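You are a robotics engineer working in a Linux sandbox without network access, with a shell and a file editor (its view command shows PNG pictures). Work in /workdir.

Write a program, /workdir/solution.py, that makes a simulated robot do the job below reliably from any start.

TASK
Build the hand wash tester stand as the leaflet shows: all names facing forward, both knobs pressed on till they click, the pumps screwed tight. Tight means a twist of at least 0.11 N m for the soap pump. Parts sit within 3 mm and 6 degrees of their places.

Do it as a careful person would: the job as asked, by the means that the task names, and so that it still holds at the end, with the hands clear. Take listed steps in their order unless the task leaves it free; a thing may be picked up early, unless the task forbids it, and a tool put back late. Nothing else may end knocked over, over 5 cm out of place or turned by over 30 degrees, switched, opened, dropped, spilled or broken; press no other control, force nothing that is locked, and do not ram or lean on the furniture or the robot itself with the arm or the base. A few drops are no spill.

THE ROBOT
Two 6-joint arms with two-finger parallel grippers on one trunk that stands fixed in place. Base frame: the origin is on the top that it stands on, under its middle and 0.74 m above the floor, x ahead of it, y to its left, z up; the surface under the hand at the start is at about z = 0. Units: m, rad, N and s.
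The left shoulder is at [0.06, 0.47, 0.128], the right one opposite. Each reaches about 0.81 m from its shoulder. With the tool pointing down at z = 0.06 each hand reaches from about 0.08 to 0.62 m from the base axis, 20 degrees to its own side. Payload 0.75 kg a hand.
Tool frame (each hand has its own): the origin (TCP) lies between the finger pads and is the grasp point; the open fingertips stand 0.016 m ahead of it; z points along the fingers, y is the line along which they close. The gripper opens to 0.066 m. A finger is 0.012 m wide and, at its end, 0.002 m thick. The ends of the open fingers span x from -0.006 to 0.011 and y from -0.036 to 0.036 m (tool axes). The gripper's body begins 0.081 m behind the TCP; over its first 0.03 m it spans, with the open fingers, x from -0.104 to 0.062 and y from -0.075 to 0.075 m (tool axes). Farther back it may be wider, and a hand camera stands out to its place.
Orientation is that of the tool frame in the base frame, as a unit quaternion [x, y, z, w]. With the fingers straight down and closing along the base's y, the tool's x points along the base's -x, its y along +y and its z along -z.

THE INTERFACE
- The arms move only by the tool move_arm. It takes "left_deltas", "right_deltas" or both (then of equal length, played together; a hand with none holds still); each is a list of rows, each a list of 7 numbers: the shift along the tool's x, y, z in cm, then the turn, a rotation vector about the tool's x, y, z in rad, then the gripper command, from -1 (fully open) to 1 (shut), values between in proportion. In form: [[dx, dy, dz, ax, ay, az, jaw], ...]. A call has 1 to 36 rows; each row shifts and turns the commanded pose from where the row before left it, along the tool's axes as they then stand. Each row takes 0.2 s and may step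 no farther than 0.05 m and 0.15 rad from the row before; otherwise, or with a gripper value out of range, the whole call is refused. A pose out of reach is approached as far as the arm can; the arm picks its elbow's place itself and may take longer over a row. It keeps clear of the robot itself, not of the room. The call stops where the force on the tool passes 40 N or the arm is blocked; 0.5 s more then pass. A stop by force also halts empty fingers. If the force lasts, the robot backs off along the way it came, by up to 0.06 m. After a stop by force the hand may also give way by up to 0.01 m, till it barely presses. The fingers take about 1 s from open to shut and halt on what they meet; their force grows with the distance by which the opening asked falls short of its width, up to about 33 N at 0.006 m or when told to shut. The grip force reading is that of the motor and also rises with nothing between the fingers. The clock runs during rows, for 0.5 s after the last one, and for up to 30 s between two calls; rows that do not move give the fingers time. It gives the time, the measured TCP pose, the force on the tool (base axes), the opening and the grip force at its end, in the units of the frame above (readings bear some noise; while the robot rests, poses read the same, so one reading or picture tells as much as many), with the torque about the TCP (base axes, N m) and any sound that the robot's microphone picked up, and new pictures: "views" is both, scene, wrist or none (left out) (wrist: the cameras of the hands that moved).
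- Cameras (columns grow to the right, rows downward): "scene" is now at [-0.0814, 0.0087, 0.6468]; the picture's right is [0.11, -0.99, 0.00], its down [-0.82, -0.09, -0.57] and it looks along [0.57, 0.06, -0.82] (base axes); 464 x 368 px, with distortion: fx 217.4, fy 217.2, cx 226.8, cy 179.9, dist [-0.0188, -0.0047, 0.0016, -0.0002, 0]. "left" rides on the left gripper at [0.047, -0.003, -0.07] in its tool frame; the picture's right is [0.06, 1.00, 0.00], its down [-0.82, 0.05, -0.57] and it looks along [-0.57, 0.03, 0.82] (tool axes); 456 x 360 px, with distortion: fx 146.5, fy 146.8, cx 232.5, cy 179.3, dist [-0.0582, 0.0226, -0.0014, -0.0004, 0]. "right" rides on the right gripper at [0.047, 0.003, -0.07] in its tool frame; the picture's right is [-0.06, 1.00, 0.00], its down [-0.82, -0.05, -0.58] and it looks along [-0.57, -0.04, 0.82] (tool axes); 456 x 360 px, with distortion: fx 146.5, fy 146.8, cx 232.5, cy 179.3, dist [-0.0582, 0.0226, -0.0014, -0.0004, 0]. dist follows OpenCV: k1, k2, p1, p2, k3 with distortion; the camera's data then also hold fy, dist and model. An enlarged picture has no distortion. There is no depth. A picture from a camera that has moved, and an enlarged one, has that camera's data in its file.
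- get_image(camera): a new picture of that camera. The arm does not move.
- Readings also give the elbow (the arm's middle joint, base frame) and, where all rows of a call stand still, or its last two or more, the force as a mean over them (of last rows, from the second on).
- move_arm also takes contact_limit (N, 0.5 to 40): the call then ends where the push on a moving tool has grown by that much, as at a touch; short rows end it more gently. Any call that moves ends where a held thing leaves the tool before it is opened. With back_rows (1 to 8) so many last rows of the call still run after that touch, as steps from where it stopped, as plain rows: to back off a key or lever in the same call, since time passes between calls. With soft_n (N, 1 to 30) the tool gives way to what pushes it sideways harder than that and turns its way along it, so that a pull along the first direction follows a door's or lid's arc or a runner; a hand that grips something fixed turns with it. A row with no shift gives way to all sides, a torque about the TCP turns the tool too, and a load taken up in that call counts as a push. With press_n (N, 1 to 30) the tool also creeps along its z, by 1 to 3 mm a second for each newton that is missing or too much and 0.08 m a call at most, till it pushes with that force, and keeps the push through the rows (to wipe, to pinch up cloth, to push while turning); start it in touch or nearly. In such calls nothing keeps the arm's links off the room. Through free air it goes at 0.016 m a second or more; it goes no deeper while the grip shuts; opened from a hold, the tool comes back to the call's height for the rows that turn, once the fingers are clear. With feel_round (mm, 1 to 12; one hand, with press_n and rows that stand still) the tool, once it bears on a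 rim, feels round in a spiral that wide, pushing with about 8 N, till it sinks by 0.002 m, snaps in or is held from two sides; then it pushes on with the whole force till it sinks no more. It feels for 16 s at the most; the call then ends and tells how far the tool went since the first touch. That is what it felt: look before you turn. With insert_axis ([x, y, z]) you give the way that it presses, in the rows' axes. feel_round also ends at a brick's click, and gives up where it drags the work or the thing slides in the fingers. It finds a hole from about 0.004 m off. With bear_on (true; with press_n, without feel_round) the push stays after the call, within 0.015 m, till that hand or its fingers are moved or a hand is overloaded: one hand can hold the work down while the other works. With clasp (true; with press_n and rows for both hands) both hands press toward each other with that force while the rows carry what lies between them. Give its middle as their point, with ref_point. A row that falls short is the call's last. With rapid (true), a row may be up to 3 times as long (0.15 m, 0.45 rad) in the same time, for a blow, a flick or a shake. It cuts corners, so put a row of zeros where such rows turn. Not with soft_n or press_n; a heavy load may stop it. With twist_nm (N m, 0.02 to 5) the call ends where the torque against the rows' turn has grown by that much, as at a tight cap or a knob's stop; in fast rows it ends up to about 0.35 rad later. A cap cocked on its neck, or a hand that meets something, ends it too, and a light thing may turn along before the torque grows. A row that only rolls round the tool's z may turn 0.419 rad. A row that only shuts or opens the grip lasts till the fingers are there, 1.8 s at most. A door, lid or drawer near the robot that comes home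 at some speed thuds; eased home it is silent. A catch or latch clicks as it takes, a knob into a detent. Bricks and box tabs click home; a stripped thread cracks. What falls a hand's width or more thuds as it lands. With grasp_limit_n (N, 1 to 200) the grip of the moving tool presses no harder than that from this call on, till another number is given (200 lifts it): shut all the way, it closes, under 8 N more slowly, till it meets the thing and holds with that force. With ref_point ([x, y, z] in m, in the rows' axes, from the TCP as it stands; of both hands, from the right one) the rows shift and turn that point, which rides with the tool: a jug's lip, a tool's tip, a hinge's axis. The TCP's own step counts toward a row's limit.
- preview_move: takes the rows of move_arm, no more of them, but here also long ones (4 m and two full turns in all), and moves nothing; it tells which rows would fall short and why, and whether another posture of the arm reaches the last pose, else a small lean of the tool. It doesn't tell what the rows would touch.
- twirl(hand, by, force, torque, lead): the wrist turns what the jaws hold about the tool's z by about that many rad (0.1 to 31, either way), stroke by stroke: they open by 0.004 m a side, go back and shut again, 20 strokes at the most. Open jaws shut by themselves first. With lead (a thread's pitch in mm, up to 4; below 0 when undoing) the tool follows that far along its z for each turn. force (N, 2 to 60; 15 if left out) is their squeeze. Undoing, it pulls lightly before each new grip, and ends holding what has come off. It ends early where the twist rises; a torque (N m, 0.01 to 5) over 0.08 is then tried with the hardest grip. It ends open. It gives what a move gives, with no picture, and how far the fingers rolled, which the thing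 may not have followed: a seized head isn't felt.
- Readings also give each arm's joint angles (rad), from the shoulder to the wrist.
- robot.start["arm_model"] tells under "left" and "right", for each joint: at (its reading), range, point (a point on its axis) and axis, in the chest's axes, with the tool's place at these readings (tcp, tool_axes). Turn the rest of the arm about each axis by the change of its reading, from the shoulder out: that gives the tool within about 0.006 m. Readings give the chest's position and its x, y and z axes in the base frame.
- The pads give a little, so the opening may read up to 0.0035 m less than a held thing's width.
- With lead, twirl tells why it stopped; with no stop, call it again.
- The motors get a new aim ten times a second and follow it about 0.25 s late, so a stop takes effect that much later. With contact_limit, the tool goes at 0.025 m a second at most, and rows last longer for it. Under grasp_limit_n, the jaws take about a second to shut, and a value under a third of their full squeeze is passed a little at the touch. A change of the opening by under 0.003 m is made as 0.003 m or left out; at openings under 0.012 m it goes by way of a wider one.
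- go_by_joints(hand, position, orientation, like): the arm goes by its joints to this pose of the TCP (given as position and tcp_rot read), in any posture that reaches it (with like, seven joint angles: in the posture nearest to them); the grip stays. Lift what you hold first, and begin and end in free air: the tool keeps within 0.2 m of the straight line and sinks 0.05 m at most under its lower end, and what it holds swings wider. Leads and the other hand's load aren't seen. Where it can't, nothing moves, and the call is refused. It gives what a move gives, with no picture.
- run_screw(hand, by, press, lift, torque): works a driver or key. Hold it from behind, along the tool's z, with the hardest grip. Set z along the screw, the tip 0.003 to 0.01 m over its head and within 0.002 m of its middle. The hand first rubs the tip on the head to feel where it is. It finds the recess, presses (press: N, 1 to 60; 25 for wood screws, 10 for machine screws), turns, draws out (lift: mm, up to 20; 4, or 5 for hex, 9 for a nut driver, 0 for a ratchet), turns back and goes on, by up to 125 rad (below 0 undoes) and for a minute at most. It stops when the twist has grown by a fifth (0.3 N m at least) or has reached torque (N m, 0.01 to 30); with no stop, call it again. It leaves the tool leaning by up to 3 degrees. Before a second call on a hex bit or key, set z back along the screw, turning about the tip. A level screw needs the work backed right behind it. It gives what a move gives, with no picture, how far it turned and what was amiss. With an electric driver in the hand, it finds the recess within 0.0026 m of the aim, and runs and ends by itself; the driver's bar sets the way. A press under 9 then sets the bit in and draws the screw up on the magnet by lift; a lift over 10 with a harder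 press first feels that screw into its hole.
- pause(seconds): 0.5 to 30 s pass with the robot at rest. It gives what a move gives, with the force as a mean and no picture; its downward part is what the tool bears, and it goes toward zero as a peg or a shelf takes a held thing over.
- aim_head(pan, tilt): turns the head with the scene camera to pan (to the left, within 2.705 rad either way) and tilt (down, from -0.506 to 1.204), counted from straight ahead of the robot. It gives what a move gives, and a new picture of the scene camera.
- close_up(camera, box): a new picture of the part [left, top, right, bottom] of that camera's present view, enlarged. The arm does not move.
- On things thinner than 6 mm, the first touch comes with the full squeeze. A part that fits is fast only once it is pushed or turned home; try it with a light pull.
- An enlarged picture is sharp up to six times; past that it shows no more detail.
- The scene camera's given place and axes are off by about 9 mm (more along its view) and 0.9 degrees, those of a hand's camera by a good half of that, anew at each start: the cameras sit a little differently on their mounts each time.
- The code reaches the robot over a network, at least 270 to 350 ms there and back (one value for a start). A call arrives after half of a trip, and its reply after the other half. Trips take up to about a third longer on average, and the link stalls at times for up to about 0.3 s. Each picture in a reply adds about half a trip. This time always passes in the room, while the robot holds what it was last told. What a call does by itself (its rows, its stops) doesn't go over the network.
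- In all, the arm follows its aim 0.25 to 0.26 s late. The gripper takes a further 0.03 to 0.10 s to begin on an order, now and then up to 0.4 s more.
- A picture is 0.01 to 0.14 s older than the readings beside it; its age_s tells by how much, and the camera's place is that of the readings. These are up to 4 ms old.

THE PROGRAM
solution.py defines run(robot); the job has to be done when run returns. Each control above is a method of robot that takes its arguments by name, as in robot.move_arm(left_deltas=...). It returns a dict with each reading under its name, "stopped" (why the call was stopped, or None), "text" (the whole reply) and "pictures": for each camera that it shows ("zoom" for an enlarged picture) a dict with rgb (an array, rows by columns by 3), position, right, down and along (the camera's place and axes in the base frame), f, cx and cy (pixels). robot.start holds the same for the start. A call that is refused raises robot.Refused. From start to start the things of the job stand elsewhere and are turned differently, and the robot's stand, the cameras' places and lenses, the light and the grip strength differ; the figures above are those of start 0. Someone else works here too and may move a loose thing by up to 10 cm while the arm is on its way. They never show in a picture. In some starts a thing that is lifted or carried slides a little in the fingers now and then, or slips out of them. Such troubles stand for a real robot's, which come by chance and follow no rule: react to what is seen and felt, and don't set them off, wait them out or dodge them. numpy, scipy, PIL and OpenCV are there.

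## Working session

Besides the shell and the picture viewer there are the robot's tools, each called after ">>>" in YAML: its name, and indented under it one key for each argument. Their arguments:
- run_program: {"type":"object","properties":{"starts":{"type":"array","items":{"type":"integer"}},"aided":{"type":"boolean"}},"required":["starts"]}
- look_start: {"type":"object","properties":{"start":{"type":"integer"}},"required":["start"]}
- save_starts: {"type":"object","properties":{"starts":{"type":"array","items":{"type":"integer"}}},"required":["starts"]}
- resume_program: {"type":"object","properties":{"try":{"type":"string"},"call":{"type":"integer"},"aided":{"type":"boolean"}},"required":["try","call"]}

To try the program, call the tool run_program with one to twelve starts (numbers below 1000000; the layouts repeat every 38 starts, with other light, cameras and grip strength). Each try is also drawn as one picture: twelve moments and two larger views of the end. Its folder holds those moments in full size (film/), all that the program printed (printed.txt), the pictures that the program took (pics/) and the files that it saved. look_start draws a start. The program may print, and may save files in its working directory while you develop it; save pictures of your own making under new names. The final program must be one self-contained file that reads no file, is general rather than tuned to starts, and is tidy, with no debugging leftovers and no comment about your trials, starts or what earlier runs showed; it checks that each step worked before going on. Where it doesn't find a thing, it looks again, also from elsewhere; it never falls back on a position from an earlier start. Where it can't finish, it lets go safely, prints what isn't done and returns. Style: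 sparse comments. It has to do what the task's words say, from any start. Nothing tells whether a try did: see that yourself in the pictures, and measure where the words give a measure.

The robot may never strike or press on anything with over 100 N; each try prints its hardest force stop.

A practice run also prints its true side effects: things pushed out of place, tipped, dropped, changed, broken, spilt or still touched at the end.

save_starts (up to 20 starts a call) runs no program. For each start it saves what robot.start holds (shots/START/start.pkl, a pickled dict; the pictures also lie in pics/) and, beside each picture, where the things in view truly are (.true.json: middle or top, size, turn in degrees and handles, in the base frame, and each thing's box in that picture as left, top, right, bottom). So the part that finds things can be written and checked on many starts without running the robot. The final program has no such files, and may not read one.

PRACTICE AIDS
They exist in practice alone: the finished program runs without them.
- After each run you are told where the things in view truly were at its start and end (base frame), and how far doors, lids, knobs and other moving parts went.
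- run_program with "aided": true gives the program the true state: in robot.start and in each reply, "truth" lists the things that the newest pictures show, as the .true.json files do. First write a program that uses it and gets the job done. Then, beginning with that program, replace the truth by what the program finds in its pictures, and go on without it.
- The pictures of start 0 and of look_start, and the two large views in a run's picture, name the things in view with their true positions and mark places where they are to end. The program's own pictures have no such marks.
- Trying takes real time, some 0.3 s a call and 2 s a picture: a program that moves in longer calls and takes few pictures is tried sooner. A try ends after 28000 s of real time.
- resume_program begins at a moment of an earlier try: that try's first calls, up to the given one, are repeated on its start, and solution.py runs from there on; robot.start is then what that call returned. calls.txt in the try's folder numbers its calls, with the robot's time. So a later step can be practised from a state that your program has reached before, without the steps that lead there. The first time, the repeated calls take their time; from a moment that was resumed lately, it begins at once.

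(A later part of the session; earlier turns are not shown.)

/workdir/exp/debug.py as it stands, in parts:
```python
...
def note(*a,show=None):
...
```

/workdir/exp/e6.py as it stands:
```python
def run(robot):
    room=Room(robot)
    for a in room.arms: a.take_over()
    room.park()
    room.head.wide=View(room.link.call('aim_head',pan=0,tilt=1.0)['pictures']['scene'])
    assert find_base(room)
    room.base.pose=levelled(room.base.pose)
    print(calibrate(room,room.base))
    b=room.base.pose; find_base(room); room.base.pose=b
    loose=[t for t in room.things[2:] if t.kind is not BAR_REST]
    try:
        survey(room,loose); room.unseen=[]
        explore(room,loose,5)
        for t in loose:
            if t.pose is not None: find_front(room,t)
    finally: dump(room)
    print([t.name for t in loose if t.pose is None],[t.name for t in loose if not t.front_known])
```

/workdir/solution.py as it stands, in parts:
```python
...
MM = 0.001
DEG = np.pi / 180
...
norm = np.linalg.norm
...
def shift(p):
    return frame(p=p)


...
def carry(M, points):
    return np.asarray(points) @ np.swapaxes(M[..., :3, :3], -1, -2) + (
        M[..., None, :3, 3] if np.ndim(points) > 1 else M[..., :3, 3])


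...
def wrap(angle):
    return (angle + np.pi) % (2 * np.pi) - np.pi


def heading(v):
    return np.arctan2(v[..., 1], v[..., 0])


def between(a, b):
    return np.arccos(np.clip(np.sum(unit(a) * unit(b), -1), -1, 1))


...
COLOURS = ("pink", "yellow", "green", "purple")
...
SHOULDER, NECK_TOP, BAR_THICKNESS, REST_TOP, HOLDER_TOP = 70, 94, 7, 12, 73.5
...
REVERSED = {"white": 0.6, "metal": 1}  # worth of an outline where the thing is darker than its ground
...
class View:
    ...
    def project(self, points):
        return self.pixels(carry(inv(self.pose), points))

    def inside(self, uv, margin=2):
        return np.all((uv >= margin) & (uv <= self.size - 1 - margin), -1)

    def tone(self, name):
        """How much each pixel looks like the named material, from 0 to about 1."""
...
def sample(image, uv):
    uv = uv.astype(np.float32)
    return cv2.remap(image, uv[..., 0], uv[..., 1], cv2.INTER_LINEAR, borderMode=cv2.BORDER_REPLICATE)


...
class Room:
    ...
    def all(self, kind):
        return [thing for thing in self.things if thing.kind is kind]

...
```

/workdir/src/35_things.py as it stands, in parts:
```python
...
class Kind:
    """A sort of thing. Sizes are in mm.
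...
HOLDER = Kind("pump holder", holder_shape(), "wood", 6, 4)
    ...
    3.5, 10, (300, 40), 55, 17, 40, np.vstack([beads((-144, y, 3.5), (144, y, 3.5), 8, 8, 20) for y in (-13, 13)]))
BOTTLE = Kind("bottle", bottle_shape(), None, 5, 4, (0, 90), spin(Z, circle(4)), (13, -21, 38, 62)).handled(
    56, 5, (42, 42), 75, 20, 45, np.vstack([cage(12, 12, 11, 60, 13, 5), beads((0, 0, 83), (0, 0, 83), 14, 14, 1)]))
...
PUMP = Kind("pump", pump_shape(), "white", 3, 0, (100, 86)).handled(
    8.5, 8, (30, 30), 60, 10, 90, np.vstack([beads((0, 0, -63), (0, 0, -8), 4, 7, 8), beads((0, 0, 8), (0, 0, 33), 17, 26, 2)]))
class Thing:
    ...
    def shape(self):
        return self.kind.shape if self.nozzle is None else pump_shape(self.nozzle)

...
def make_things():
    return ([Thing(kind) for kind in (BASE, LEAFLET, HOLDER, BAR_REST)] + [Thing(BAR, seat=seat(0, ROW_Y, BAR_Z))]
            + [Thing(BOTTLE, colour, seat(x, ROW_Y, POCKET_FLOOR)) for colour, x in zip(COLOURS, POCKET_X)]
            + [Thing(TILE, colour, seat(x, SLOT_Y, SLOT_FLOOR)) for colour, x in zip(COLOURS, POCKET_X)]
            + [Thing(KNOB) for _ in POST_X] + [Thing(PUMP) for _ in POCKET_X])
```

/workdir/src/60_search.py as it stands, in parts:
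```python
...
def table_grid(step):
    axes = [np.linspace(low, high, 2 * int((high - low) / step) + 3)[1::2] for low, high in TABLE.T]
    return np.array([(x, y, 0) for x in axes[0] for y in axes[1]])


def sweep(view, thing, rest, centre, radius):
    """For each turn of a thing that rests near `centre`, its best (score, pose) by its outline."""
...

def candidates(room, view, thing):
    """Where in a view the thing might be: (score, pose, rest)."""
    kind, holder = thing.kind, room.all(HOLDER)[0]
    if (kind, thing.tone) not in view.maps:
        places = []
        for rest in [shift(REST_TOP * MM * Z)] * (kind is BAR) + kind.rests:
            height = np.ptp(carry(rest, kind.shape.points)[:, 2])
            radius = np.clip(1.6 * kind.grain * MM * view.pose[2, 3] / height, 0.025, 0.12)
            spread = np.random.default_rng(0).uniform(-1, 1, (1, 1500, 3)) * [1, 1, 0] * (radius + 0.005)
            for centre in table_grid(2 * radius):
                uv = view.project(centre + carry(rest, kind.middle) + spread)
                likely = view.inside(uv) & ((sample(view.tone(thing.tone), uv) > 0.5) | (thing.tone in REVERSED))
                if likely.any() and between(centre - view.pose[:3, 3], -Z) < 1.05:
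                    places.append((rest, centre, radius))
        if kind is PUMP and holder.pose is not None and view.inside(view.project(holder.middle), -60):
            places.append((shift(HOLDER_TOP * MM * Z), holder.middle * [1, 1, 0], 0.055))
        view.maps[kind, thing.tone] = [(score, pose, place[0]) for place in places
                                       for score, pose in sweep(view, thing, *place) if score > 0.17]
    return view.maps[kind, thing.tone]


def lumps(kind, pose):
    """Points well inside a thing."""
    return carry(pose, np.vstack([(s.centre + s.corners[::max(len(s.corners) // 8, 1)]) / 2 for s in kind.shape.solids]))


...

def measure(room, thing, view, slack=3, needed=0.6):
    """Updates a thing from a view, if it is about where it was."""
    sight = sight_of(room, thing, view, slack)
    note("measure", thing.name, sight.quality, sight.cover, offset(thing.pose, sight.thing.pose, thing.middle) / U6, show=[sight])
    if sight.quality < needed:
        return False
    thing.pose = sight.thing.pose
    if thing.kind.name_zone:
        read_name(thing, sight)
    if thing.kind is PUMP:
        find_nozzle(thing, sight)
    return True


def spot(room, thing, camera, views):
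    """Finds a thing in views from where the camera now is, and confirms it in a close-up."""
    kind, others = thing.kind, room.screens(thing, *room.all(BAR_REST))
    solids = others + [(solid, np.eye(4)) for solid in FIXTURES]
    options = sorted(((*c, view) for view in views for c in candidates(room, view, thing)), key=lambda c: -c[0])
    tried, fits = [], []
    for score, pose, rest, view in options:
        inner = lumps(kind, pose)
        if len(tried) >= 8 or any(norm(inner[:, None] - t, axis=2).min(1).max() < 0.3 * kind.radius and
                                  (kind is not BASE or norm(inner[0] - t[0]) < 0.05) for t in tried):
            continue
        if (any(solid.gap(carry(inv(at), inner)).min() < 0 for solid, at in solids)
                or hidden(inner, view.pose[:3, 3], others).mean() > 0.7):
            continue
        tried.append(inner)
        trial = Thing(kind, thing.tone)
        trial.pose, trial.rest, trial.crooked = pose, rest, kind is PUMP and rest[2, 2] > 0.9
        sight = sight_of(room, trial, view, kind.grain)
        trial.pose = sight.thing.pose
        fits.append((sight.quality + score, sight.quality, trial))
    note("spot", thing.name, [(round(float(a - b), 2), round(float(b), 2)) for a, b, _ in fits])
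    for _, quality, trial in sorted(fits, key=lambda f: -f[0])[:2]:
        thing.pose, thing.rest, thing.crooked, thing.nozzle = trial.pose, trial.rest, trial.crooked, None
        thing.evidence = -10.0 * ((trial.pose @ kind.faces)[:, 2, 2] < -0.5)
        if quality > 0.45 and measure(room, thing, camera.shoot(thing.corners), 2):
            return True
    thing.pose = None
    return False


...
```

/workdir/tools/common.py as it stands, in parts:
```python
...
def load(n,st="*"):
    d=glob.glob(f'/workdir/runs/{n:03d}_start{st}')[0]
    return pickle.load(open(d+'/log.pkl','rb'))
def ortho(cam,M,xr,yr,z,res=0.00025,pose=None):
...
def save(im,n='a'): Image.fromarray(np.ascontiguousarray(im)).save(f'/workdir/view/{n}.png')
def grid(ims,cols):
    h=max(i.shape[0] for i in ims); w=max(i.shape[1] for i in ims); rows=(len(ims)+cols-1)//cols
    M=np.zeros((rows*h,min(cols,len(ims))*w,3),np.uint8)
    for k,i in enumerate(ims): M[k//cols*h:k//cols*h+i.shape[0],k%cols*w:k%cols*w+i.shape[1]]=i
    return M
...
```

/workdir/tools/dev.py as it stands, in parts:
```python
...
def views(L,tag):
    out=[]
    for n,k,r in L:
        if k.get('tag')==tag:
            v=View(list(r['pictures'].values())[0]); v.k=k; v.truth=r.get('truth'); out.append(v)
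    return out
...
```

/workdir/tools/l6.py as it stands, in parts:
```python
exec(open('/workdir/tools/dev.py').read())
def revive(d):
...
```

View /workdir/view/a.png

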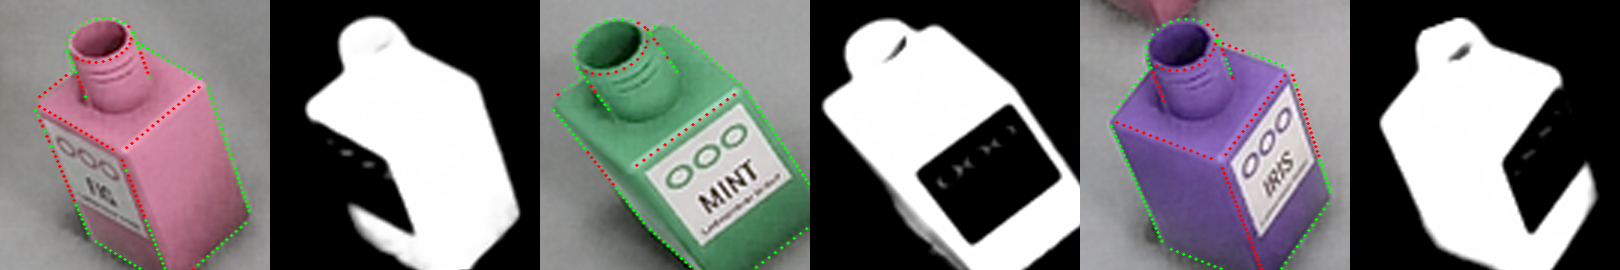

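```bash
cd /workdir; python - <<'E'
p='src/60_search.py'; s=open(p).read()
a=s.index("def candidates"); b=s.index("def lumps")
s=s[:a]+'''def candidates(room, views, thing):
    """Where the thing might be: (score, pose, rest, view)."""
    kind, holder, known = thing.kind, room.all(HOLDER)[0], views[0].maps
    if (kind, thing.tone) not in known:
        places, found = [], known.setdefault((kind, thing.tone), [])
        for rest in kind.rests:
            height = np.ptp(carry(rest, kind.shape.points)[:, 2])
            radius = np.clip(1.6 * kind.grain * MM * views[0].pose[2, 3] / height, 0.025, 0.1)
            places += [(rest, centre, radius) for centre in table_grid(2 * radius)]
        if kind is PUMP and holder.pose is not None:
            places.append((shift(HOLDER_TOP * MM * Z), holder.middle * [1, 1, 0], 0.055))
        spread = np.random.default_rng(0).uniform(-1.1, 1.1, (1, 1500, 3)) * [1, 1, 0]
        for rest, centre, radius in places:
            patch = centre + carry(rest, kind.middle) + spread * radius
            left = np.ones(patch.shape[:2], bool)
            for view in sorted(views, key=lambda view: -view.inside(view.project(patch), 10).sum()):
                uv = view.project(patch)
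                likely = left & view.inside(uv) & ((sample(view.tone(thing.tone), uv) > 0.5) | (thing.tone in REVERSED))
                left &= ~view.inside(uv, 10)
                if likely.any() and between(centre - view.pose[:3, 3], -Z) < 1.05:
                    found += [(score + 0.08 * (rest is kind.rests[0]), pose, rest, view)
                              for score, pose in sweep(view, thing, rest, centre, radius) if score > 0.17]
    return known[kind, thing.tone]


'''+s[b:]
s=s.replace("sorted(((*c, view) for view in views for c in candidates(room, view, thing)), key=lambda c: -c[0])","sorted(candidates(room, views, thing), key=lambda option: -option[0])")
s=s.replace("needed=0.6)","needed=0.55)")
open(p,'w').write(s)
p='src/35_things.py'; s=open(p).read()
s=s.replace("BOTTLE = Kind(","BAR.rests.insert(0, shift(REST_TOP * MM * Z))\nBOTTLE = Kind(")
open(p,'w').write(s)
E
cat > tools/found.py <<'E'
exec(open('/workdir/tools/dev.py').read())
for d in sorted(glob.glob('/workdir/runs/%03d_*'%int(sys.argv[1]))):
    try: L=pickle.load(open(d+'/log.pkl','rb'))
    except: print(d,'no log'); continue
    E=[]
    for t,(n,p,ev) in zip(make_things(),L['things']):
        if p is None or n=='leaflet': continue
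        m=carry(p,t.kind.middle); c=[x for x in L['truth'] if x['name'].split()[-1]==n.split()[-1] and (t.tone not in COLOURS or t.tone in x['name'])]
        if not c: continue
        x=min(c,key=lambda x:norm(x['centre']-m)); F=p@t.kind.faces[np.argmax(ev)]
        E.append((n,(m-x['centre'])/MM,wrap(heading(F[:3,0])-x['yaw']*DEG)/DEG if t.kind.name_zone or n=='base' else 0))
    g=np.median([e[1] for e in E],0)
    print(d[14:],'gauge',g,open(d+'/printed.txt').read()[-200:].replace('\n',' '),[(n,(e-g).round(),round(y)) for n,e,y in E if norm(e-g)>(9 if n=='pump' else 3.5) or abs(y)>3],open(d+'/debug.txt').readlines()[-1].strip())
E
cat src/*.py exp/debug.py exp/e6.py > solution.py
```

```text
(no output)
```

>>> run_program:
  starts: [0,1,7,9,14,17]
  aided: true

```text
start 0: the program ran to its end; ended at 321 s after 101 calls; force stops 0; side effects: none; picture: runs/009_start0/film.png
truly, at the start (base frame, m): tester base middle [0.21, 0.047, 0.048], turned -39.0 degrees; pink tester bottle middle [0.321, 0.244, 0.047], turned 25.0 degrees; pink scent tile middle [0.396, 0.367, 0.015], turned -166.0 degrees; yellow tester bottle middle [0.581, 0.317, 0.047], turned -138.0 degrees; yellow scent tile middle [0.234, 0.342, 0.015], turned 30.0 degrees; green tester bottle middle [0.452, 0.2, 0.047], turned 164.0 degrees; green scent tile middle [0.134, 0.22, 0.015], turned 32.0 degrees; purple tester bottle middle [0.142, 0.334, 0.047], turned -85.0 degrees; purple scent tile middle [0.434, 0.419, 0.015], turned -169.0 degrees; locking bar middle [0.439, -0.004, 0.015], turned -89.0 degrees; soap pump middle [0.575, -0.312, 0.019], turned -131.0 degrees; soap pump middle [0.305, -0.21, 0.019], turned 129.0 degrees; soap pump middle [0.196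, -0.242, 0.019], turned 21.0 degrees; soap pump middle [0.349, -0.301, 0.062], turned -19.0 degrees; locking knob middle [0.415, -0.392, 0.009], turned 114.0 degrees; locking knob middle [0.298, -0.38, 0.009], turned -149.0 degrees
truly, at the end (base frame, m): tester base middle [0.21, 0.047, 0.048], turned -39.0 degrees; pink tester bottle middle [0.321, 0.244, 0.047], turned 25.0 degrees; pink scent tile middle [0.396, 0.367, 0.015], turned -166.0 degrees; yellow tester bottle middle [0.581, 0.317, 0.047], turned -138.0 degrees; yellow scent tile middle [0.234, 0.342, 0.015], turned 30.0 degrees; green tester bottle middle [0.452, 0.2, 0.047], turned 164.0 degrees; green scent tile middle [0.134, 0.22, 0.015], turned 32.0 degrees; purple tester bottle middle [0.142, 0.334, 0.047], turned -85.0 degrees; purple scent tile middle [0.434, 0.419, 0.015], turned -169.0 degrees; locking bar middle [0.439, -0.004, 0.015], turned -89.0 degrees; soap pump middle [0.575, -0.312, 0.019], turned -131.0 degrees; soap pump middle [0.305, -0.21, 0.019], turned 129.0 degrees; soap pump middle [0.196, -0.242, 0.019], turned 21.0 degrees; soap pump middle [0.349, -0.301, 0.062], turned -19.0 degrees; locking knob middle [0.415, -0.392, 0.009], turned 114.0 degrees; locking knob middle [0.298, -0.38, 0.009], turned -149.0 degrees
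True
[] []

start 1: the program ran to its end; ended at 270 s after 90 calls; force stops 0; side effects: none; picture: runs/009_start1/film.png
truly, at the start (base frame, m): tester base middle [0.317, 0.016, 0.048], turned -87.0 degrees; pink tester bottle middle [0.466, 0.414, 0.047], turned -84.0 degrees; pink scent tile middle [0.052, 0.13, 0.015], turned 67.0 degrees; yellow tester bottle middle [0.203, 0.33, 0.047], turned -114.0 degrees; yellow scent tile middle [0.224, 0.246, 0.015], turned 79.0 degrees; green tester bottle middle [0.545, 0.322, 0.047], turned -157.0 degrees; green scent tile middle [0.087, 0.064, 0.015], turned -34.0 degrees; purple tester bottle middle [0.289, 0.235, 0.047], turned 165.0 degrees; purple scent tile middle [0.27, 0.401, 0.015], turned 68.0 degrees; locking bar middle [0.424, 0.015, 0.015], turned -88.0 degrees; soap pump middle [0.118, -0.04, 0.019], turned 124.0 degrees; soap pump middle [0.215, -0.311, 0.019], turned 134.0 degrees; soap pump middle [0.305, -0.273, 0.019], turned -57.0 degrees; soap pump middle [0.501, -0.339, 0.019], turned -29.0 degrees; locking knob middle [0.301, -0.37, 0.009], turned -61.0 degrees; locking knob middle [0.218, 0.012, 0.009], turned 152.0 degrees
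truly, at the end (base frame, m): tester base middle [0.317, 0.016, 0.048], turned -87.0 degrees; pink tester bottle middle [0.466, 0.414, 0.047], turned -84.0 degrees; pink scent tile middle [0.052, 0.13, 0.015], turned 67.0 degrees; yellow tester bottle middle [0.203, 0.33, 0.047], turned -114.0 degrees; yellow scent tile middle [0.224, 0.246, 0.015], turned 79.0 degrees; green tester bottle middle [0.545, 0.322, 0.047], turned -157.0 degrees; green scent tile middle [0.087, 0.064, 0.015], turned -34.0 degrees; purple tester bottle middle [0.289, 0.235, 0.047], turned 165.0 degrees; purple scent tile middle [0.27, 0.401, 0.015], turned 68.0 degrees; locking bar middle [0.424, 0.015, 0.015], turned -88.0 degrees; soap pump middle [0.118, -0.04, 0.019], turned 124.0 degrees; soap pump middle [0.215, -0.311, 0.019], turned 134.0 degrees; soap pump middle [0.305, -0.273, 0.019], turned -57.0 degrees; soap pump middle [0.501, -0.339, 0.019], turned -29.0 degrees; locking knob middle [0.301, -0.37, 0.009], turned -61.0 degrees; locking knob middle [0.218, 0.012, 0.009], turned 152.0 degrees
True
[] ['pink bottle']

start 7: the program ran to its end; ended at 318 s after 98 calls; force stops 0; side effects: none; picture: runs/009_start7/film.png
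truly, at the start (base frame, m): tester base middle [0.31, 0.041, 0.048], turned -93.0 degrees; pink tester bottle middle [0.09, 0.251, 0.047], turned -42.0 degrees; pink scent tile middle [0.223, 0.404, 0.015], turned -110.0 degrees; yellow tester bottle middle [0.343, 0.274, 0.047], turned -128.0 degrees; yellow scent tile middle [0.302, 0.426, 0.015], turned 25.0 degrees; green tester bottle middle [0.596, 0.323, 0.047], turned 80.0 degrees; green scent tile middle [0.477, 0.306, 0.015], turned 16.0 degrees; purple tester bottle middle [0.438, 0.219, 0.047], turned 78.0 degrees; purple scent tile middle [0.145, 0.091, 0.015], turned -53.0 degrees; locking bar middle [0.435, -0.01, 0.015], turned -88.0 degrees; soap pump middle [0.278, -0.421, 0.019], turned 51.0 degrees; soap pump middle [0.317, -0.195, 0.014], turned 112.0 degrees; soap pump middle [0.145, -0.254, 0.019], turned -60.0 degrees; soap pump middle [0.464, -0.371, 0.019], turned 73.0 degrees; locking knob middle [0.617, -0.249, 0.009], turned -77.0 degrees; locking knob middle [0.153, -0.086, 0.009], turned -17.0 degrees
truly, at the end (base frame, m): tester base middle [0.31, 0.041, 0.048], turned -93.0 degrees; pink tester bottle middle [0.09, 0.251, 0.047], turned -42.0 degrees; pink scent tile middle [0.223, 0.404, 0.015], turned -110.0 degrees; yellow tester bottle middle [0.343, 0.274, 0.047], turned -128.0 degrees; yellow scent tile middle [0.302, 0.426, 0.015], turned 25.0 degrees; green tester bottle middle [0.596, 0.323, 0.047], turned 80.0 degrees; green scent tile middle [0.477, 0.306, 0.015], turned 16.0 degrees; purple tester bottle middle [0.438, 0.219, 0.047], turned 78.0 degrees; purple scent tile middle [0.145, 0.091, 0.015], turned -53.0 degrees; locking bar middle [0.435, -0.01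, 0.015], turned -88.0 degrees; soap pump middle [0.278, -0.421, 0.019], turned 51.0 degrees; soap pump middle [0.317, -0.195, 0.014], turned 112.0 degrees; soap pump middle [0.145, -0.254, 0.019], turned -60.0 degrees; soap pump middle [0.464, -0.371, 0.019], turned 73.0 degrees; locking knob middle [0.617, -0.249, 0.009], turned -77.0 degrees; locking knob middle [0.153, -0.086, 0.009], turned -17.0 degrees
True
[] ['pink bottle']

start 9: the program ran to its end; ended at 254 s after 85 calls; force stops 0; side effects: none; picture: runs/009_start9/film.png
truly, at the start (base frame, m): tester base middle [0.241, 0.015, 0.048], turned 175.0 degrees; pink tester bottle middle [0.506, 0.394, 0.047], turned -93.0 degrees; pink scent tile middle [0.246, 0.355, 0.015], turned 159.0 degrees; yellow tester bottle middle [0.359, 0.204, 0.047], turned -15.0 degrees; yellow scent tile middle [0.523, 0.264, 0.015], turned 40.0 degrees; green tester bottle middle [0.284, 0.218, 0.047], turned -94.0 degrees; green scent tile middle [0.176, 0.15, 0.015], turned 1.0 degrees; purple tester bottle middle [0.157, 0.355, 0.047], turned -55.0 degrees; purple scent tile middle [0.265, 0.119, 0.015], turned 76.0 degrees; locking bar middle [0.453, 0.002, 0.015], turned -91.0 degrees; soap pump middle [0.153, -0.274, 0.019], turned 80.0 degrees; soap pump middle [0.47, -0.197, 0.019], turned 107.0 degrees; soap pump middle [0.215, -0.126, 0.019], turned -51.0 degrees; soap pump middle [0.519, -0.294, 0.019], turned 45.0 degrees; locking knob middle [0.265, -0.084, 0.009], turned 125.0 degrees; locking knob middle [0.105, -0.132, 0.009], turned 12.0 degrees
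truly, at the end (base frame, m): tester base middle [0.241, 0.015, 0.048], turned 175.0 degrees; pink scent tile middle [0.246, 0.355, 0.015], turned 159.0 degrees; yellow tester bottle middle [0.359, 0.204, 0.047], turned -15.0 degrees; yellow scent tile middle [0.523, 0.264, 0.015], turned 40.0 degrees; green tester bottle middle [0.284, 0.218, 0.047], turned -94.0 degrees; green scent tile middle [0.176, 0.15, 0.015], turned 1.0 degrees; purple tester bottle middle [0.157, 0.355, 0.047], turned -55.0 degrees; purple scent tile middle [0.265, 0.119, 0.015], turned 76.0 degrees; locking bar middle [0.453, 0.002, 0.015], turned -91.0 degrees; soap pump middle [0.153, -0.274, 0.019], turned 80.0 degrees; soap pump middle [0.47, -0.197, 0.019], turned 107.0 degrees; soap pump middle [0.215, -0.126, 0.019], turned -51.0 degrees; soap pump middle [0.519, -0.294, 0.019], turned 45.0 degrees; locking knob middle [0.265, -0.084, 0.009], turned 125.0 degrees; locking knob middle [0.105, -0.132, 0.009], turned 12.0 degrees; brush roller middle [0.297, -0.56, 0.028], turned -90.0 degrees
True
[] ['pink bottle']

start 14: the program ran to its end; ended at 285 s after 98 calls; force stops 0; side effects: none; picture: runs/009_start14/film.png
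truly, at the start (base frame, m): tester base middle [0.304, 0.06, 0.048], turned 90.0 degrees; pink tester bottle middle [0.317, 0.269, 0.047], turned 94.0 degrees; pink scent tile middle [0.121, 0.121, 0.015], turned 2.0 degrees; yellow tester bottle middle [0.228, 0.333, 0.047], turned 40.0 degrees; yellow scent tile middle [0.26, 0.251, 0.015], turned 120.0 degrees; green tester bottle middle [0.321, 0.455, 0.047], turned 52.0 degrees; green scent tile middle [0.405, 0.274, 0.015], turned 28.0 degrees; purple tester bottle middle [0.119, 0.029, 0.047], turned -152.0 degrees; purple scent tile middle [0.194, 0.237, 0.015], turned 8.0 degrees; locking bar middle [0.434, 0.04, 0.015], turned -93.0 degrees; soap pump middle [0.213, -0.347, 0.019], turned 97.0 degrees; soap pump middle [0.197, 0.091, 0.019], turned -53.0 degrees; soap pump middle [0.227, -0.151, 0.019], turned -151.0 degrees; locking knob middle [0.173, -0.066, 0.009], turned -61.0 degrees; locking knob middle [0.127, -0.147, 0.009], turned -93.0 degrees; bar rest middle [0.434, 0.04, 0.006], turned -93.0 degrees
truly, at the end (base frame, m): tester base middle [0.304, 0.06, 0.048], turned 90.0 degrees; pink tester bottle middle [0.317, 0.269, 0.047], turned 94.0 degrees; pink scent tile middle [0.121, 0.121, 0.015], turned 2.0 degrees; yellow tester bottle middle [0.228, 0.333, 0.047], turned 40.0 degrees; yellow scent tile middle [0.26, 0.251, 0.015], turned 120.0 degrees; green tester bottle middle [0.321, 0.455, 0.047], turned 52.0 degrees; green scent tile middle [0.405, 0.274, 0.015], turned 28.0 degrees; purple tester bottle middle [0.119, 0.029, 0.047], turned -152.0 degrees; purple scent tile middle [0.194, 0.237, 0.015], turned 8.0 degrees; locking bar middle [0.434, 0.04, 0.015], turned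 -93.0 degrees; soap pump middle [0.213, -0.347, 0.019], turned 97.0 degrees; soap pump middle [0.197, 0.091, 0.019], turned -53.0 degrees; soap pump middle [0.227, -0.151, 0.019], turned -151.0 degrees; locking knob middle [0.173, -0.066, 0.009], turned -61.0 degrees; locking knob middle [0.127, -0.147, 0.009], turned -93.0 degrees; bar rest middle [0.434, 0.04, 0.006], turned -93.0 degrees
True
[] ['pink bottle', 'yellow bottle']

start 17: the program ran to its end; ended at 283 s after 90 calls; force stops 0; side effects: none; picture: runs/009_start17/film.png
truly, at the start (base frame, m): tester base middle [0.312, -0.009, 0.048], turned -91.0 degrees; pink tester bottle middle [0.493, 0.386, 0.047], turned 29.0 degrees; pink scent tile middle [0.192, 0.166, 0.015], turned 71.0 degrees; yellow tester bottle middle [0.145, 0.04, 0.047], turned 87.0 degrees; yellow scent tile middle [0.406, 0.33, 0.015], turned 56.0 degrees; green tester bottle middle [0.582, 0.303, 0.047], turned -1.0 degrees; green scent tile middle [0.245, 0.199, 0.015], turned 152.0 degrees; purple tester bottle middle [0.362, 0.265, 0.047], turned -106.0 degrees; purple scent tile middle [0.306, 0.286, 0.015], turned 79.0 degrees; locking bar middle [0.417, 0.035, 0.015], turned -87.0 degrees; soap pump middle [0.215, -0.144, 0.019], turned 136.0 degrees; soap pump middle [0.201, -0.356, 0.019], turned 90.0 degrees; soap pump middle [0.111, -0.171, 0.019], turned 43.0 degrees; soap pump middle [0.522, -0.296, 0.019], turned -127.0 degrees; locking knob middle [0.276, -0.192, 0.009], turned -78.0 degrees; pump holder middle [0.385, -0.26, 0.037], turned -90.0 degrees
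truly, at the end (base frame, m): tester base middle [0.312, -0.009, 0.048], turned -91.0 degrees; pink tester bottle middle [0.493, 0.386, 0.047], turned 29.0 degrees; pink scent tile middle [0.192, 0.166, 0.015], turned 71.0 degrees; yellow tester bottle middle [0.145, 0.04, 0.047], turned 87.0 degrees; yellow scent tile middle [0.406, 0.33, 0.015], turned 56.0 degrees; green tester bottle middle [0.582, 0.303, 0.047], turned -1.0 degrees; green scent tile middle [0.245, 0.199, 0.015], turned 152.0 degrees; purple tester bottle middle [0.362, 0.265, 0.047], turned -106.0 degrees; purple scent tile middle [0.306, 0.286, 0.015], turned 79.0 degrees; locking bar middle [0.417, 0.035, 0.015], turned -87.0 degrees; soap pump middle [0.215, -0.144, 0.019], turned 136.0 degrees; soap pump middle [0.201, -0.356, 0.019], turned 90.0 degrees; soap pump middle [0.111, -0.171, 0.019], turned 43.0 degrees; soap pump middle [0.522, -0.296, 0.019], turned -127.0 degrees; locking knob middle [0.276, -0.192, 0.009], turned -78.0 degrees; bar rest middle [0.417, 0.035, 0.006], turned -87.0 degrees
True
[] []
```

```bash
cd /workdir; python tools/found.py 9
```

```text
009_start0 gauge [ 9.34 -4.3  -0.47] True [] []  [('bar', array([-4., -2., -0.]), 0), ('pink tile', array([ 3., -1., -1.]), -1), ('yellow tile', array([ 3.,  2., -0.]), -2), ('knob', array([-7.,  0.,  0.]), 0), ('knob', array([-9., -1.,  0.]), 0), ('pump', array([-9.,  2.,  1.]), 0), ('pump', array([222., 339.,   2.]), 0)] [101 320s] real time 487.027 cpu 135.225
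009_start1 gauge [ 4.31 -1.09  0.09] True [] ['pink bottle']  [] [90 270s] real time 423.092 cpu 104.827
009_start14 gauge [4.51 1.88 0.04] True [] ['pink bottle', 'yellow bottle']  [('pump holder', array([0., 1., 4.]), 0), ('pink bottle', array([-1.,  0.,  0.]), -90), ('pump', array([ 8., -4.,  1.]), 0)] [98 285s] real time 449.954 cpu 117.115
009_start17 gauge [5.15 5.38 0.72] True [] []  [('pump holder', array([3., 2., 3.]), 0), ('pink bottle', array([-8.,  6., -1.]), 1), ('yellow bottle', array([-2., -0., -3.]), 1), ('green bottle', array([-6.,  6.,  0.]), 1), ('purple bottle', array([-5., -1.,  0.]), 4), ('yellow tile', array([-5.,  2., -1.]), 2), ('purple tile', array([-4.,  0., -1.]), 1), ('knob', array([ 4., -1., -1.]), 0), ('knob', array([ 7.,  3., -1.]), 0), ('pump', array([11., -5.,  0.]), 0), ('pump', array([5., 8., 0.]), 0), ('pump', array([ 4., -9.,  1.]), 0)] [90 282s] real time 436.855 cpu 105.009
009_start7 gauge [-3.02  1.24  0.21] True [] ['pink bottle']  [('pink bottle', array([-0., -1., -1.]), -89), ('purple bottle', array([0., 0., 0.]), 3)] [98 318s] real time 459.003 cpu 106.259
009_start9 gauge [-4.83 -1.32 -0.11] True [] ['pink bottle']  [('pink bottle', array([ 5.,  1., -2.]), -1), ('yellow bottle', array([-2.,  3.,  0.]), -5)] [85 253s] real time 396.447 cpu 102.268
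```

```bash
cd /workdir
cat > /tmp/a.py <<'E'
exec(open('/workdir/tools/dev.py').read())
R={}
for d in sorted(glob.glob('runs/009_*')):
    L=pickle.load(open(d+'/log.pkl','rb'))
    for e in L['log']:
        if e[0]=='face':
            _,n,p,f,sh,r,shade=e; x=[x for x in L['truth'] if x['name'].split()[::2]==n.split()][0]
            if p[2,2]<0: continue
            front=abs(wrap(heading(p[:3,0])-x['yaw']*DEG))<.4
            pr=ndimage.gaussian_filter(shade,(2.5,1))-ndimage.gaussian_filter(shade,(2.5,3.5))
            R.setdefault((n.split()[1],bool(front)),[]).append(np.percentile(abs(pr),80)/shade.mean()*1000)
for k in sorted(R): print(k,np.sort(R[k]).round().astype(int))
E
python /tmp/a.py; grep -h "pump \|pump \[" runs/009_start0/debug.txt | cut -c1-150; grep -h "measure" runs/009_*/debug.txt | awk '{for(i=4;i<8;i++) if($i ~ /^[01]\./){a[$(i-1)]=a[$(i-1)]" "substr($i,1,4);break}} END{for(k in a)print k,a[k]}' | sed 's/ 0\./ /g; s/ 1\.0/ */g'; grep -h "leaflet\|calibrated" runs/009_*/debug.txt | cut -c1-130
```

```text
('bottle', False) [ 3  3  3  3  3  3  4  4  4  4  4  4  4  4  4  4  4  4  5  5  5  5  6  6  6  6  6  6  6  6  6  6  7  7  7  7  7  7  7  7  8  8  8  8  8  9  9  9  9  9 10 10 10 10 11 11 13 14 18 18 23 24]
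('bottle', True) [ 49  51  56  57  57  57  62  63  64  65  65  67  71  72  72  73  74  74  74  79  80  80  81  82  86  91  94  94  98 103 103 105 105 107 114 122 126 152]
('tile', False) [ 5  7  7  7  7  7  7  9  9 10 10 10 12 15 17]
('tile', True) [131 260 327 346 360 393 393 404 443 448 472 484 507 522]
[53 118s] spot pump holder [(0.73, 0.8), (0.44, 0.8), (0.4, 0.22), (0.39, 0.19), (0.39, 0.54), (0.32, 0.79), (0.31, 0.24), (0.29, 0.12)]
[54 118s]#4 measure pump holder 0.851 1.0 [-0.79  0.31  0.93 -0.04  0.06 -0.07]
[65 118s] spot pump [(0.79, 0.94), (0.63, 0.89), (0.6, 0.84), (0.53, 0.91), (0.47, 0.41), (0.45, 0.72), (0.45, 0.39), (0.45, 0.3)]
[66 118s]#16 measure pump 0.856 1.0 [ 0.31  0.19 -0.12  0.1   0.02 -0.09]
[66 118s] spot pump [(0.6, 0.84), (0.53, 0.91), (0.47, 0.41), (0.45, 0.72), (0.45, 0.39), (0.45, 0.3), (0.43, 0.37), (0.43, 0.36)]
[67 118s]#17 measure pump 0.85 1.0 [-0.04  0.27  0.16 -0.11 -0.33 -0.06]
[67 118s] spot pump [(0.6, 0.84), (0.47, 0.41), (0.45, 0.72), (0.45, 0.39), (0.45, 0.3), (0.43, 0.37), (0.43, 0.36), (0.42, 0.41)]
[68 118s]#18 measure pump 0.744 1.0 [ 0.1   0.29  0.26  0.04 -0.44  0.36]
[68 118s] spot pump [(0.47, 0.41), (0.45, 0.39), (0.45, 0.3), (0.43, 0.37), (0.43, 0.36), (0.42, 0.41), (0.42, 0.49), (0.42, 0.51)]
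[69 118s]#19 measure pump 0.132 0.65 [-1.29 -0.91 -1.38 -1.95  2.85  0.8 ]
[70 118s]#20 measure pump 0.42 1.0 [-0.48  1.95  0.64 -2.38  0.19 -0.05]
[72 222s] spot pump [(0.37, 0.42), (0.35, 0.43), (0.33, 0.43), (0.33, 0.43), (0.32, 0.5), (0.32, 0.48), (0.32, 0.4), (0.31, 0.15)]
[73 222s]#21 measure pump 0.513 1.0 [-1.11 -1.29 -0.93 -5.03 -0.84  4.01]
[74 222s]#22 measure pump 0.512 0.857 [-0.08 -0.47  0.24 -0.23 -1.09 -0.9 ]
[77 240s] spot pump [(0.39, 0.39), (0.32, 0.37), (0.32, 0.4), (0.3, 0.29), (0.3, 0.24), (0.3, 0.37), (0.29, 0.33), (0.29, 0.26)]
[79 250s] spot pump [(0.46, 0.47), (0.43, 0.5), (0.4, 0.37), (0.4, 0.36), (0.4, 0.43), (0.36, 0.1), (0.36, 0.28), (0.36, 0.18)]
[80 250s]#23 measure pump 0.474 0.965 [ 0.22 -0.02  0.42 -2.06  0.27 -0.16]
[81 250s]#24 measure pump 0.586 0.961 [-0.18  0.27  0.12 -0.2   0.03 -0.74]
base  88 95 97 73 97 98
pump  85 85 74 13 42 51 51 47 58 93 91 92 64 76 81 96 33 89 81 71 69 84 95 83 74 91 8 95 83 80
knob  * * * * * * * * * * * *
holder  85 98 98 * 89 *
tile  * 97 90 * * * * * * * * * * * * 97 * * 98 * * 89 * * * * * * 93 97 93 92 * * * 97 96 * * * *
bottle  76 69 59 79 89 89 88 83 79 80 90 87 84 60 88 94 95 94 87 80 88 70 80 92 88 60 78 58 58 65 93 90 * 63 63 84 89 90 91 86 7 * 76 73 77 76 96 97 93 94 90 72 68 77 82 84 89 91 91 91 90 83 92
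bar  99 99 * 99 99 99
[6 10s]#1 leaflet 0.596 [534.19  34.32   0.  ]
[46 118s] calibrated 19 [0.7 3.7 3.4 1.3 4.9 5.2 5.1 5.4 3.1 2.6 1.2 1.7 2.  1.1 1.4 1.9 1.7 5.7 1.7] [(array([-0.27,  0.64, -0.21
[47 118s]#3 leaflet 0.545 [535.99  19.78   0.  ]
[6 10s]#1 leaflet 0.511 [519.83  45.63   0.  ]
[47 121s] calibrated 19 [0.4 2.5 1.9 1.6 3.3 0.8 2.  3.1 1.9 2.2 6.2 4.3 6.2 3.4 3.4 3.1 3.1 2.5] [(array([ 0.14, -0.16,  0.25, -0
[48 121s]#3 leaflet 0.522 [531.65  32.33   0.  ]
[6 10s]#1 leaflet 0.517 [537.09  74.81   0.  ]
[46 119s] calibrated 19 [0.3 1.9 1.  2.3 2.1 1.9 3.1 3.1 1.  1.2 3.6 4.9 2.9 4.  3.1 3.  2.7 3.4 2.7] [(array([ 0.4 , -0.19, -0.06
[47 119s]#3 leaflet 0.517 [521.78  74.83   0.  ]
[6 11s]#1 leaflet 0.742 [522.34  -2.48   0.  ]
[47 124s] calibrated 19 [0.4 3.2 1.3 3.2 1.7 1.2 2.5 1.2 2.4 1.6 3.7 2.1 4.8 4.5 1.1 4.1 2.4] [(array([ 1.28, -0.22,  0.11, -0.26,
[48 124s]#3 leaflet 0.528 [518.67   8.25   0.  ]
[6 10s]#1 leaflet 0.579 [500.36  55.63   0.  ]
[46 123s] calibrated 19 [0.3 2.1 2.1 2.3 3.  0.9 0.6 2.  1.4 0.9 5.4 1.8 5.7 6.9 2.5 6.8 5.9 2.4 5.5] [(array([ 0.55, -0.2 ,  0.19
[47 123s]#3 leaflet 0.483 [503.59  64.38   0.  ]
[6 10s]#1 leaflet 0.674 [520.98 -28.61   0.  ]
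[46 116s] calibrated 19 [0.5 1.4 0.6 0.9 5.2 1.2 0.7 1.7 1.2 2.5 4.5 1.9 2.8 7.5 3.9 2.5 1.2 2.5] [(array([ 0.  , -0.12,  0.11, -0
[47 116s]#3 leaflet 0.652 [531.31 -19.18   0.  ]
```

```bash
cd /workdir; cat > tools/fits.py <<'E'
# fits.py run cols  start:n,n  start:n ...
import sys,cv2,numpy as np
sys.path.insert(0,'/workdir/tools')
from common import grid,save
ims=[]
for a in sys.argv[3:]:
    s,ns=a.split(':')
    for n in ns.split(','): ims.append(cv2.imread('/workdir/runs/%03d_start%s/fits/%03d.jpg'%(int(sys.argv[1]),s,int(n)))[...,::-1])
save(grid(ims,int(sys.argv[2])))
E
grep "measure.*bottle 0\.[0-6]" runs/009_*/debug.txt | cut -c10-130; grep "measure yellow bottle" runs/009_start9/debug.txt;  grep "measure purple bottle" runs/009_start17/debug.txt; grep "measure pump 0\.[0-6]" runs/009_start{1,7,9,14,17}/debug.txt | cut -c10-80
```

```text
start0/debug.txt:[57 118s]#7 measure yellow bottle 0.699 1.0 [ 0.3   0.08 -0.08 -0.15 -0.18  0.53]
start0/debug.txt:[58 118s]#8 measure green bottle 0.592 1.0 [-0.4  -0.22  0.06 -0.06  0.12 -0.25]
start1/debug.txt:[75 238s]#21 measure pink bottle 0.605 1.0 [ 2.8  -2.37  0.33 -0.06 -0.09  2.9 ]
start14/debug.txt:[81 251s]#24 measure yellow bottle 0.604 1.0 [-1.32  0.44  0.41 -0.51 -0.54 -1.67]
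start14/debug.txt:[85 257s]#26 measure yellow bottle 0.583 1.0 [ 0.81  1.4   0.04 -0.21  0.12  0.51]
start14/debug.txt:[87 260s]#27 measure green bottle 0.58 1.0 [-1.25  0.83 -0.26 -0.06 -0.1   0.61]
start14/debug.txt:[89 265s]#28 measure purple bottle 0.654 1.0 [-1.68 -3.07 -0.16 -0.03  0.18  5.15]
start17/debug.txt:[59 124s]#8 measure green bottle 0.631 1.0 [-0.69 -0.3  -0.08 -0.06  0.07 -0.6 ]
start17/debug.txt:[60 124s]#9 measure purple bottle 0.636 1.0 [ 0.04 -0.01  0.05  0.09  0.08  0.31]
start7/debug.txt:[88 290s]#27 measure purple bottle 0.685 1.0 [ 0.21 -0.4   0.79 -0.15 -0.05  1.4 ]
[57 116s]#7 measure yellow bottle 0.84 1.0 [ 0.32  0.63 -0.35  0.24 -0.11  3.74]
[78 234s]#23 measure yellow bottle 0.838 1.0 [-3.49  2.47  0.98 -0.26  0.16 -4.52]
[60 124s]#9 measure purple bottle 0.636 1.0 [ 0.04 -0.01  0.05  0.09  0.08  0.31]
[85 268s]#25 measure purple bottle 0.7 1.0 [-1.37 -2.29  1.12 -0.06 -0.04  4.19]
start1/debug.txt:[70 121s]#19 measure pump 0.646 1.0 [ 0.24  0.42 -0.17
start14/debug.txt:[69 119s]#19 measure pump 0.339 0.815 [-0.3  -0.04 -0
start17/debug.txt:[69 124s]#18 measure pump 0.695 0.536 [-0.26  0.33  0
```

```bash
cd /workdir; python tools/fits.py 9 4 0:8,4 1:21 14:24,28 9:23 17:25,9
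```

```text
(no output)
```

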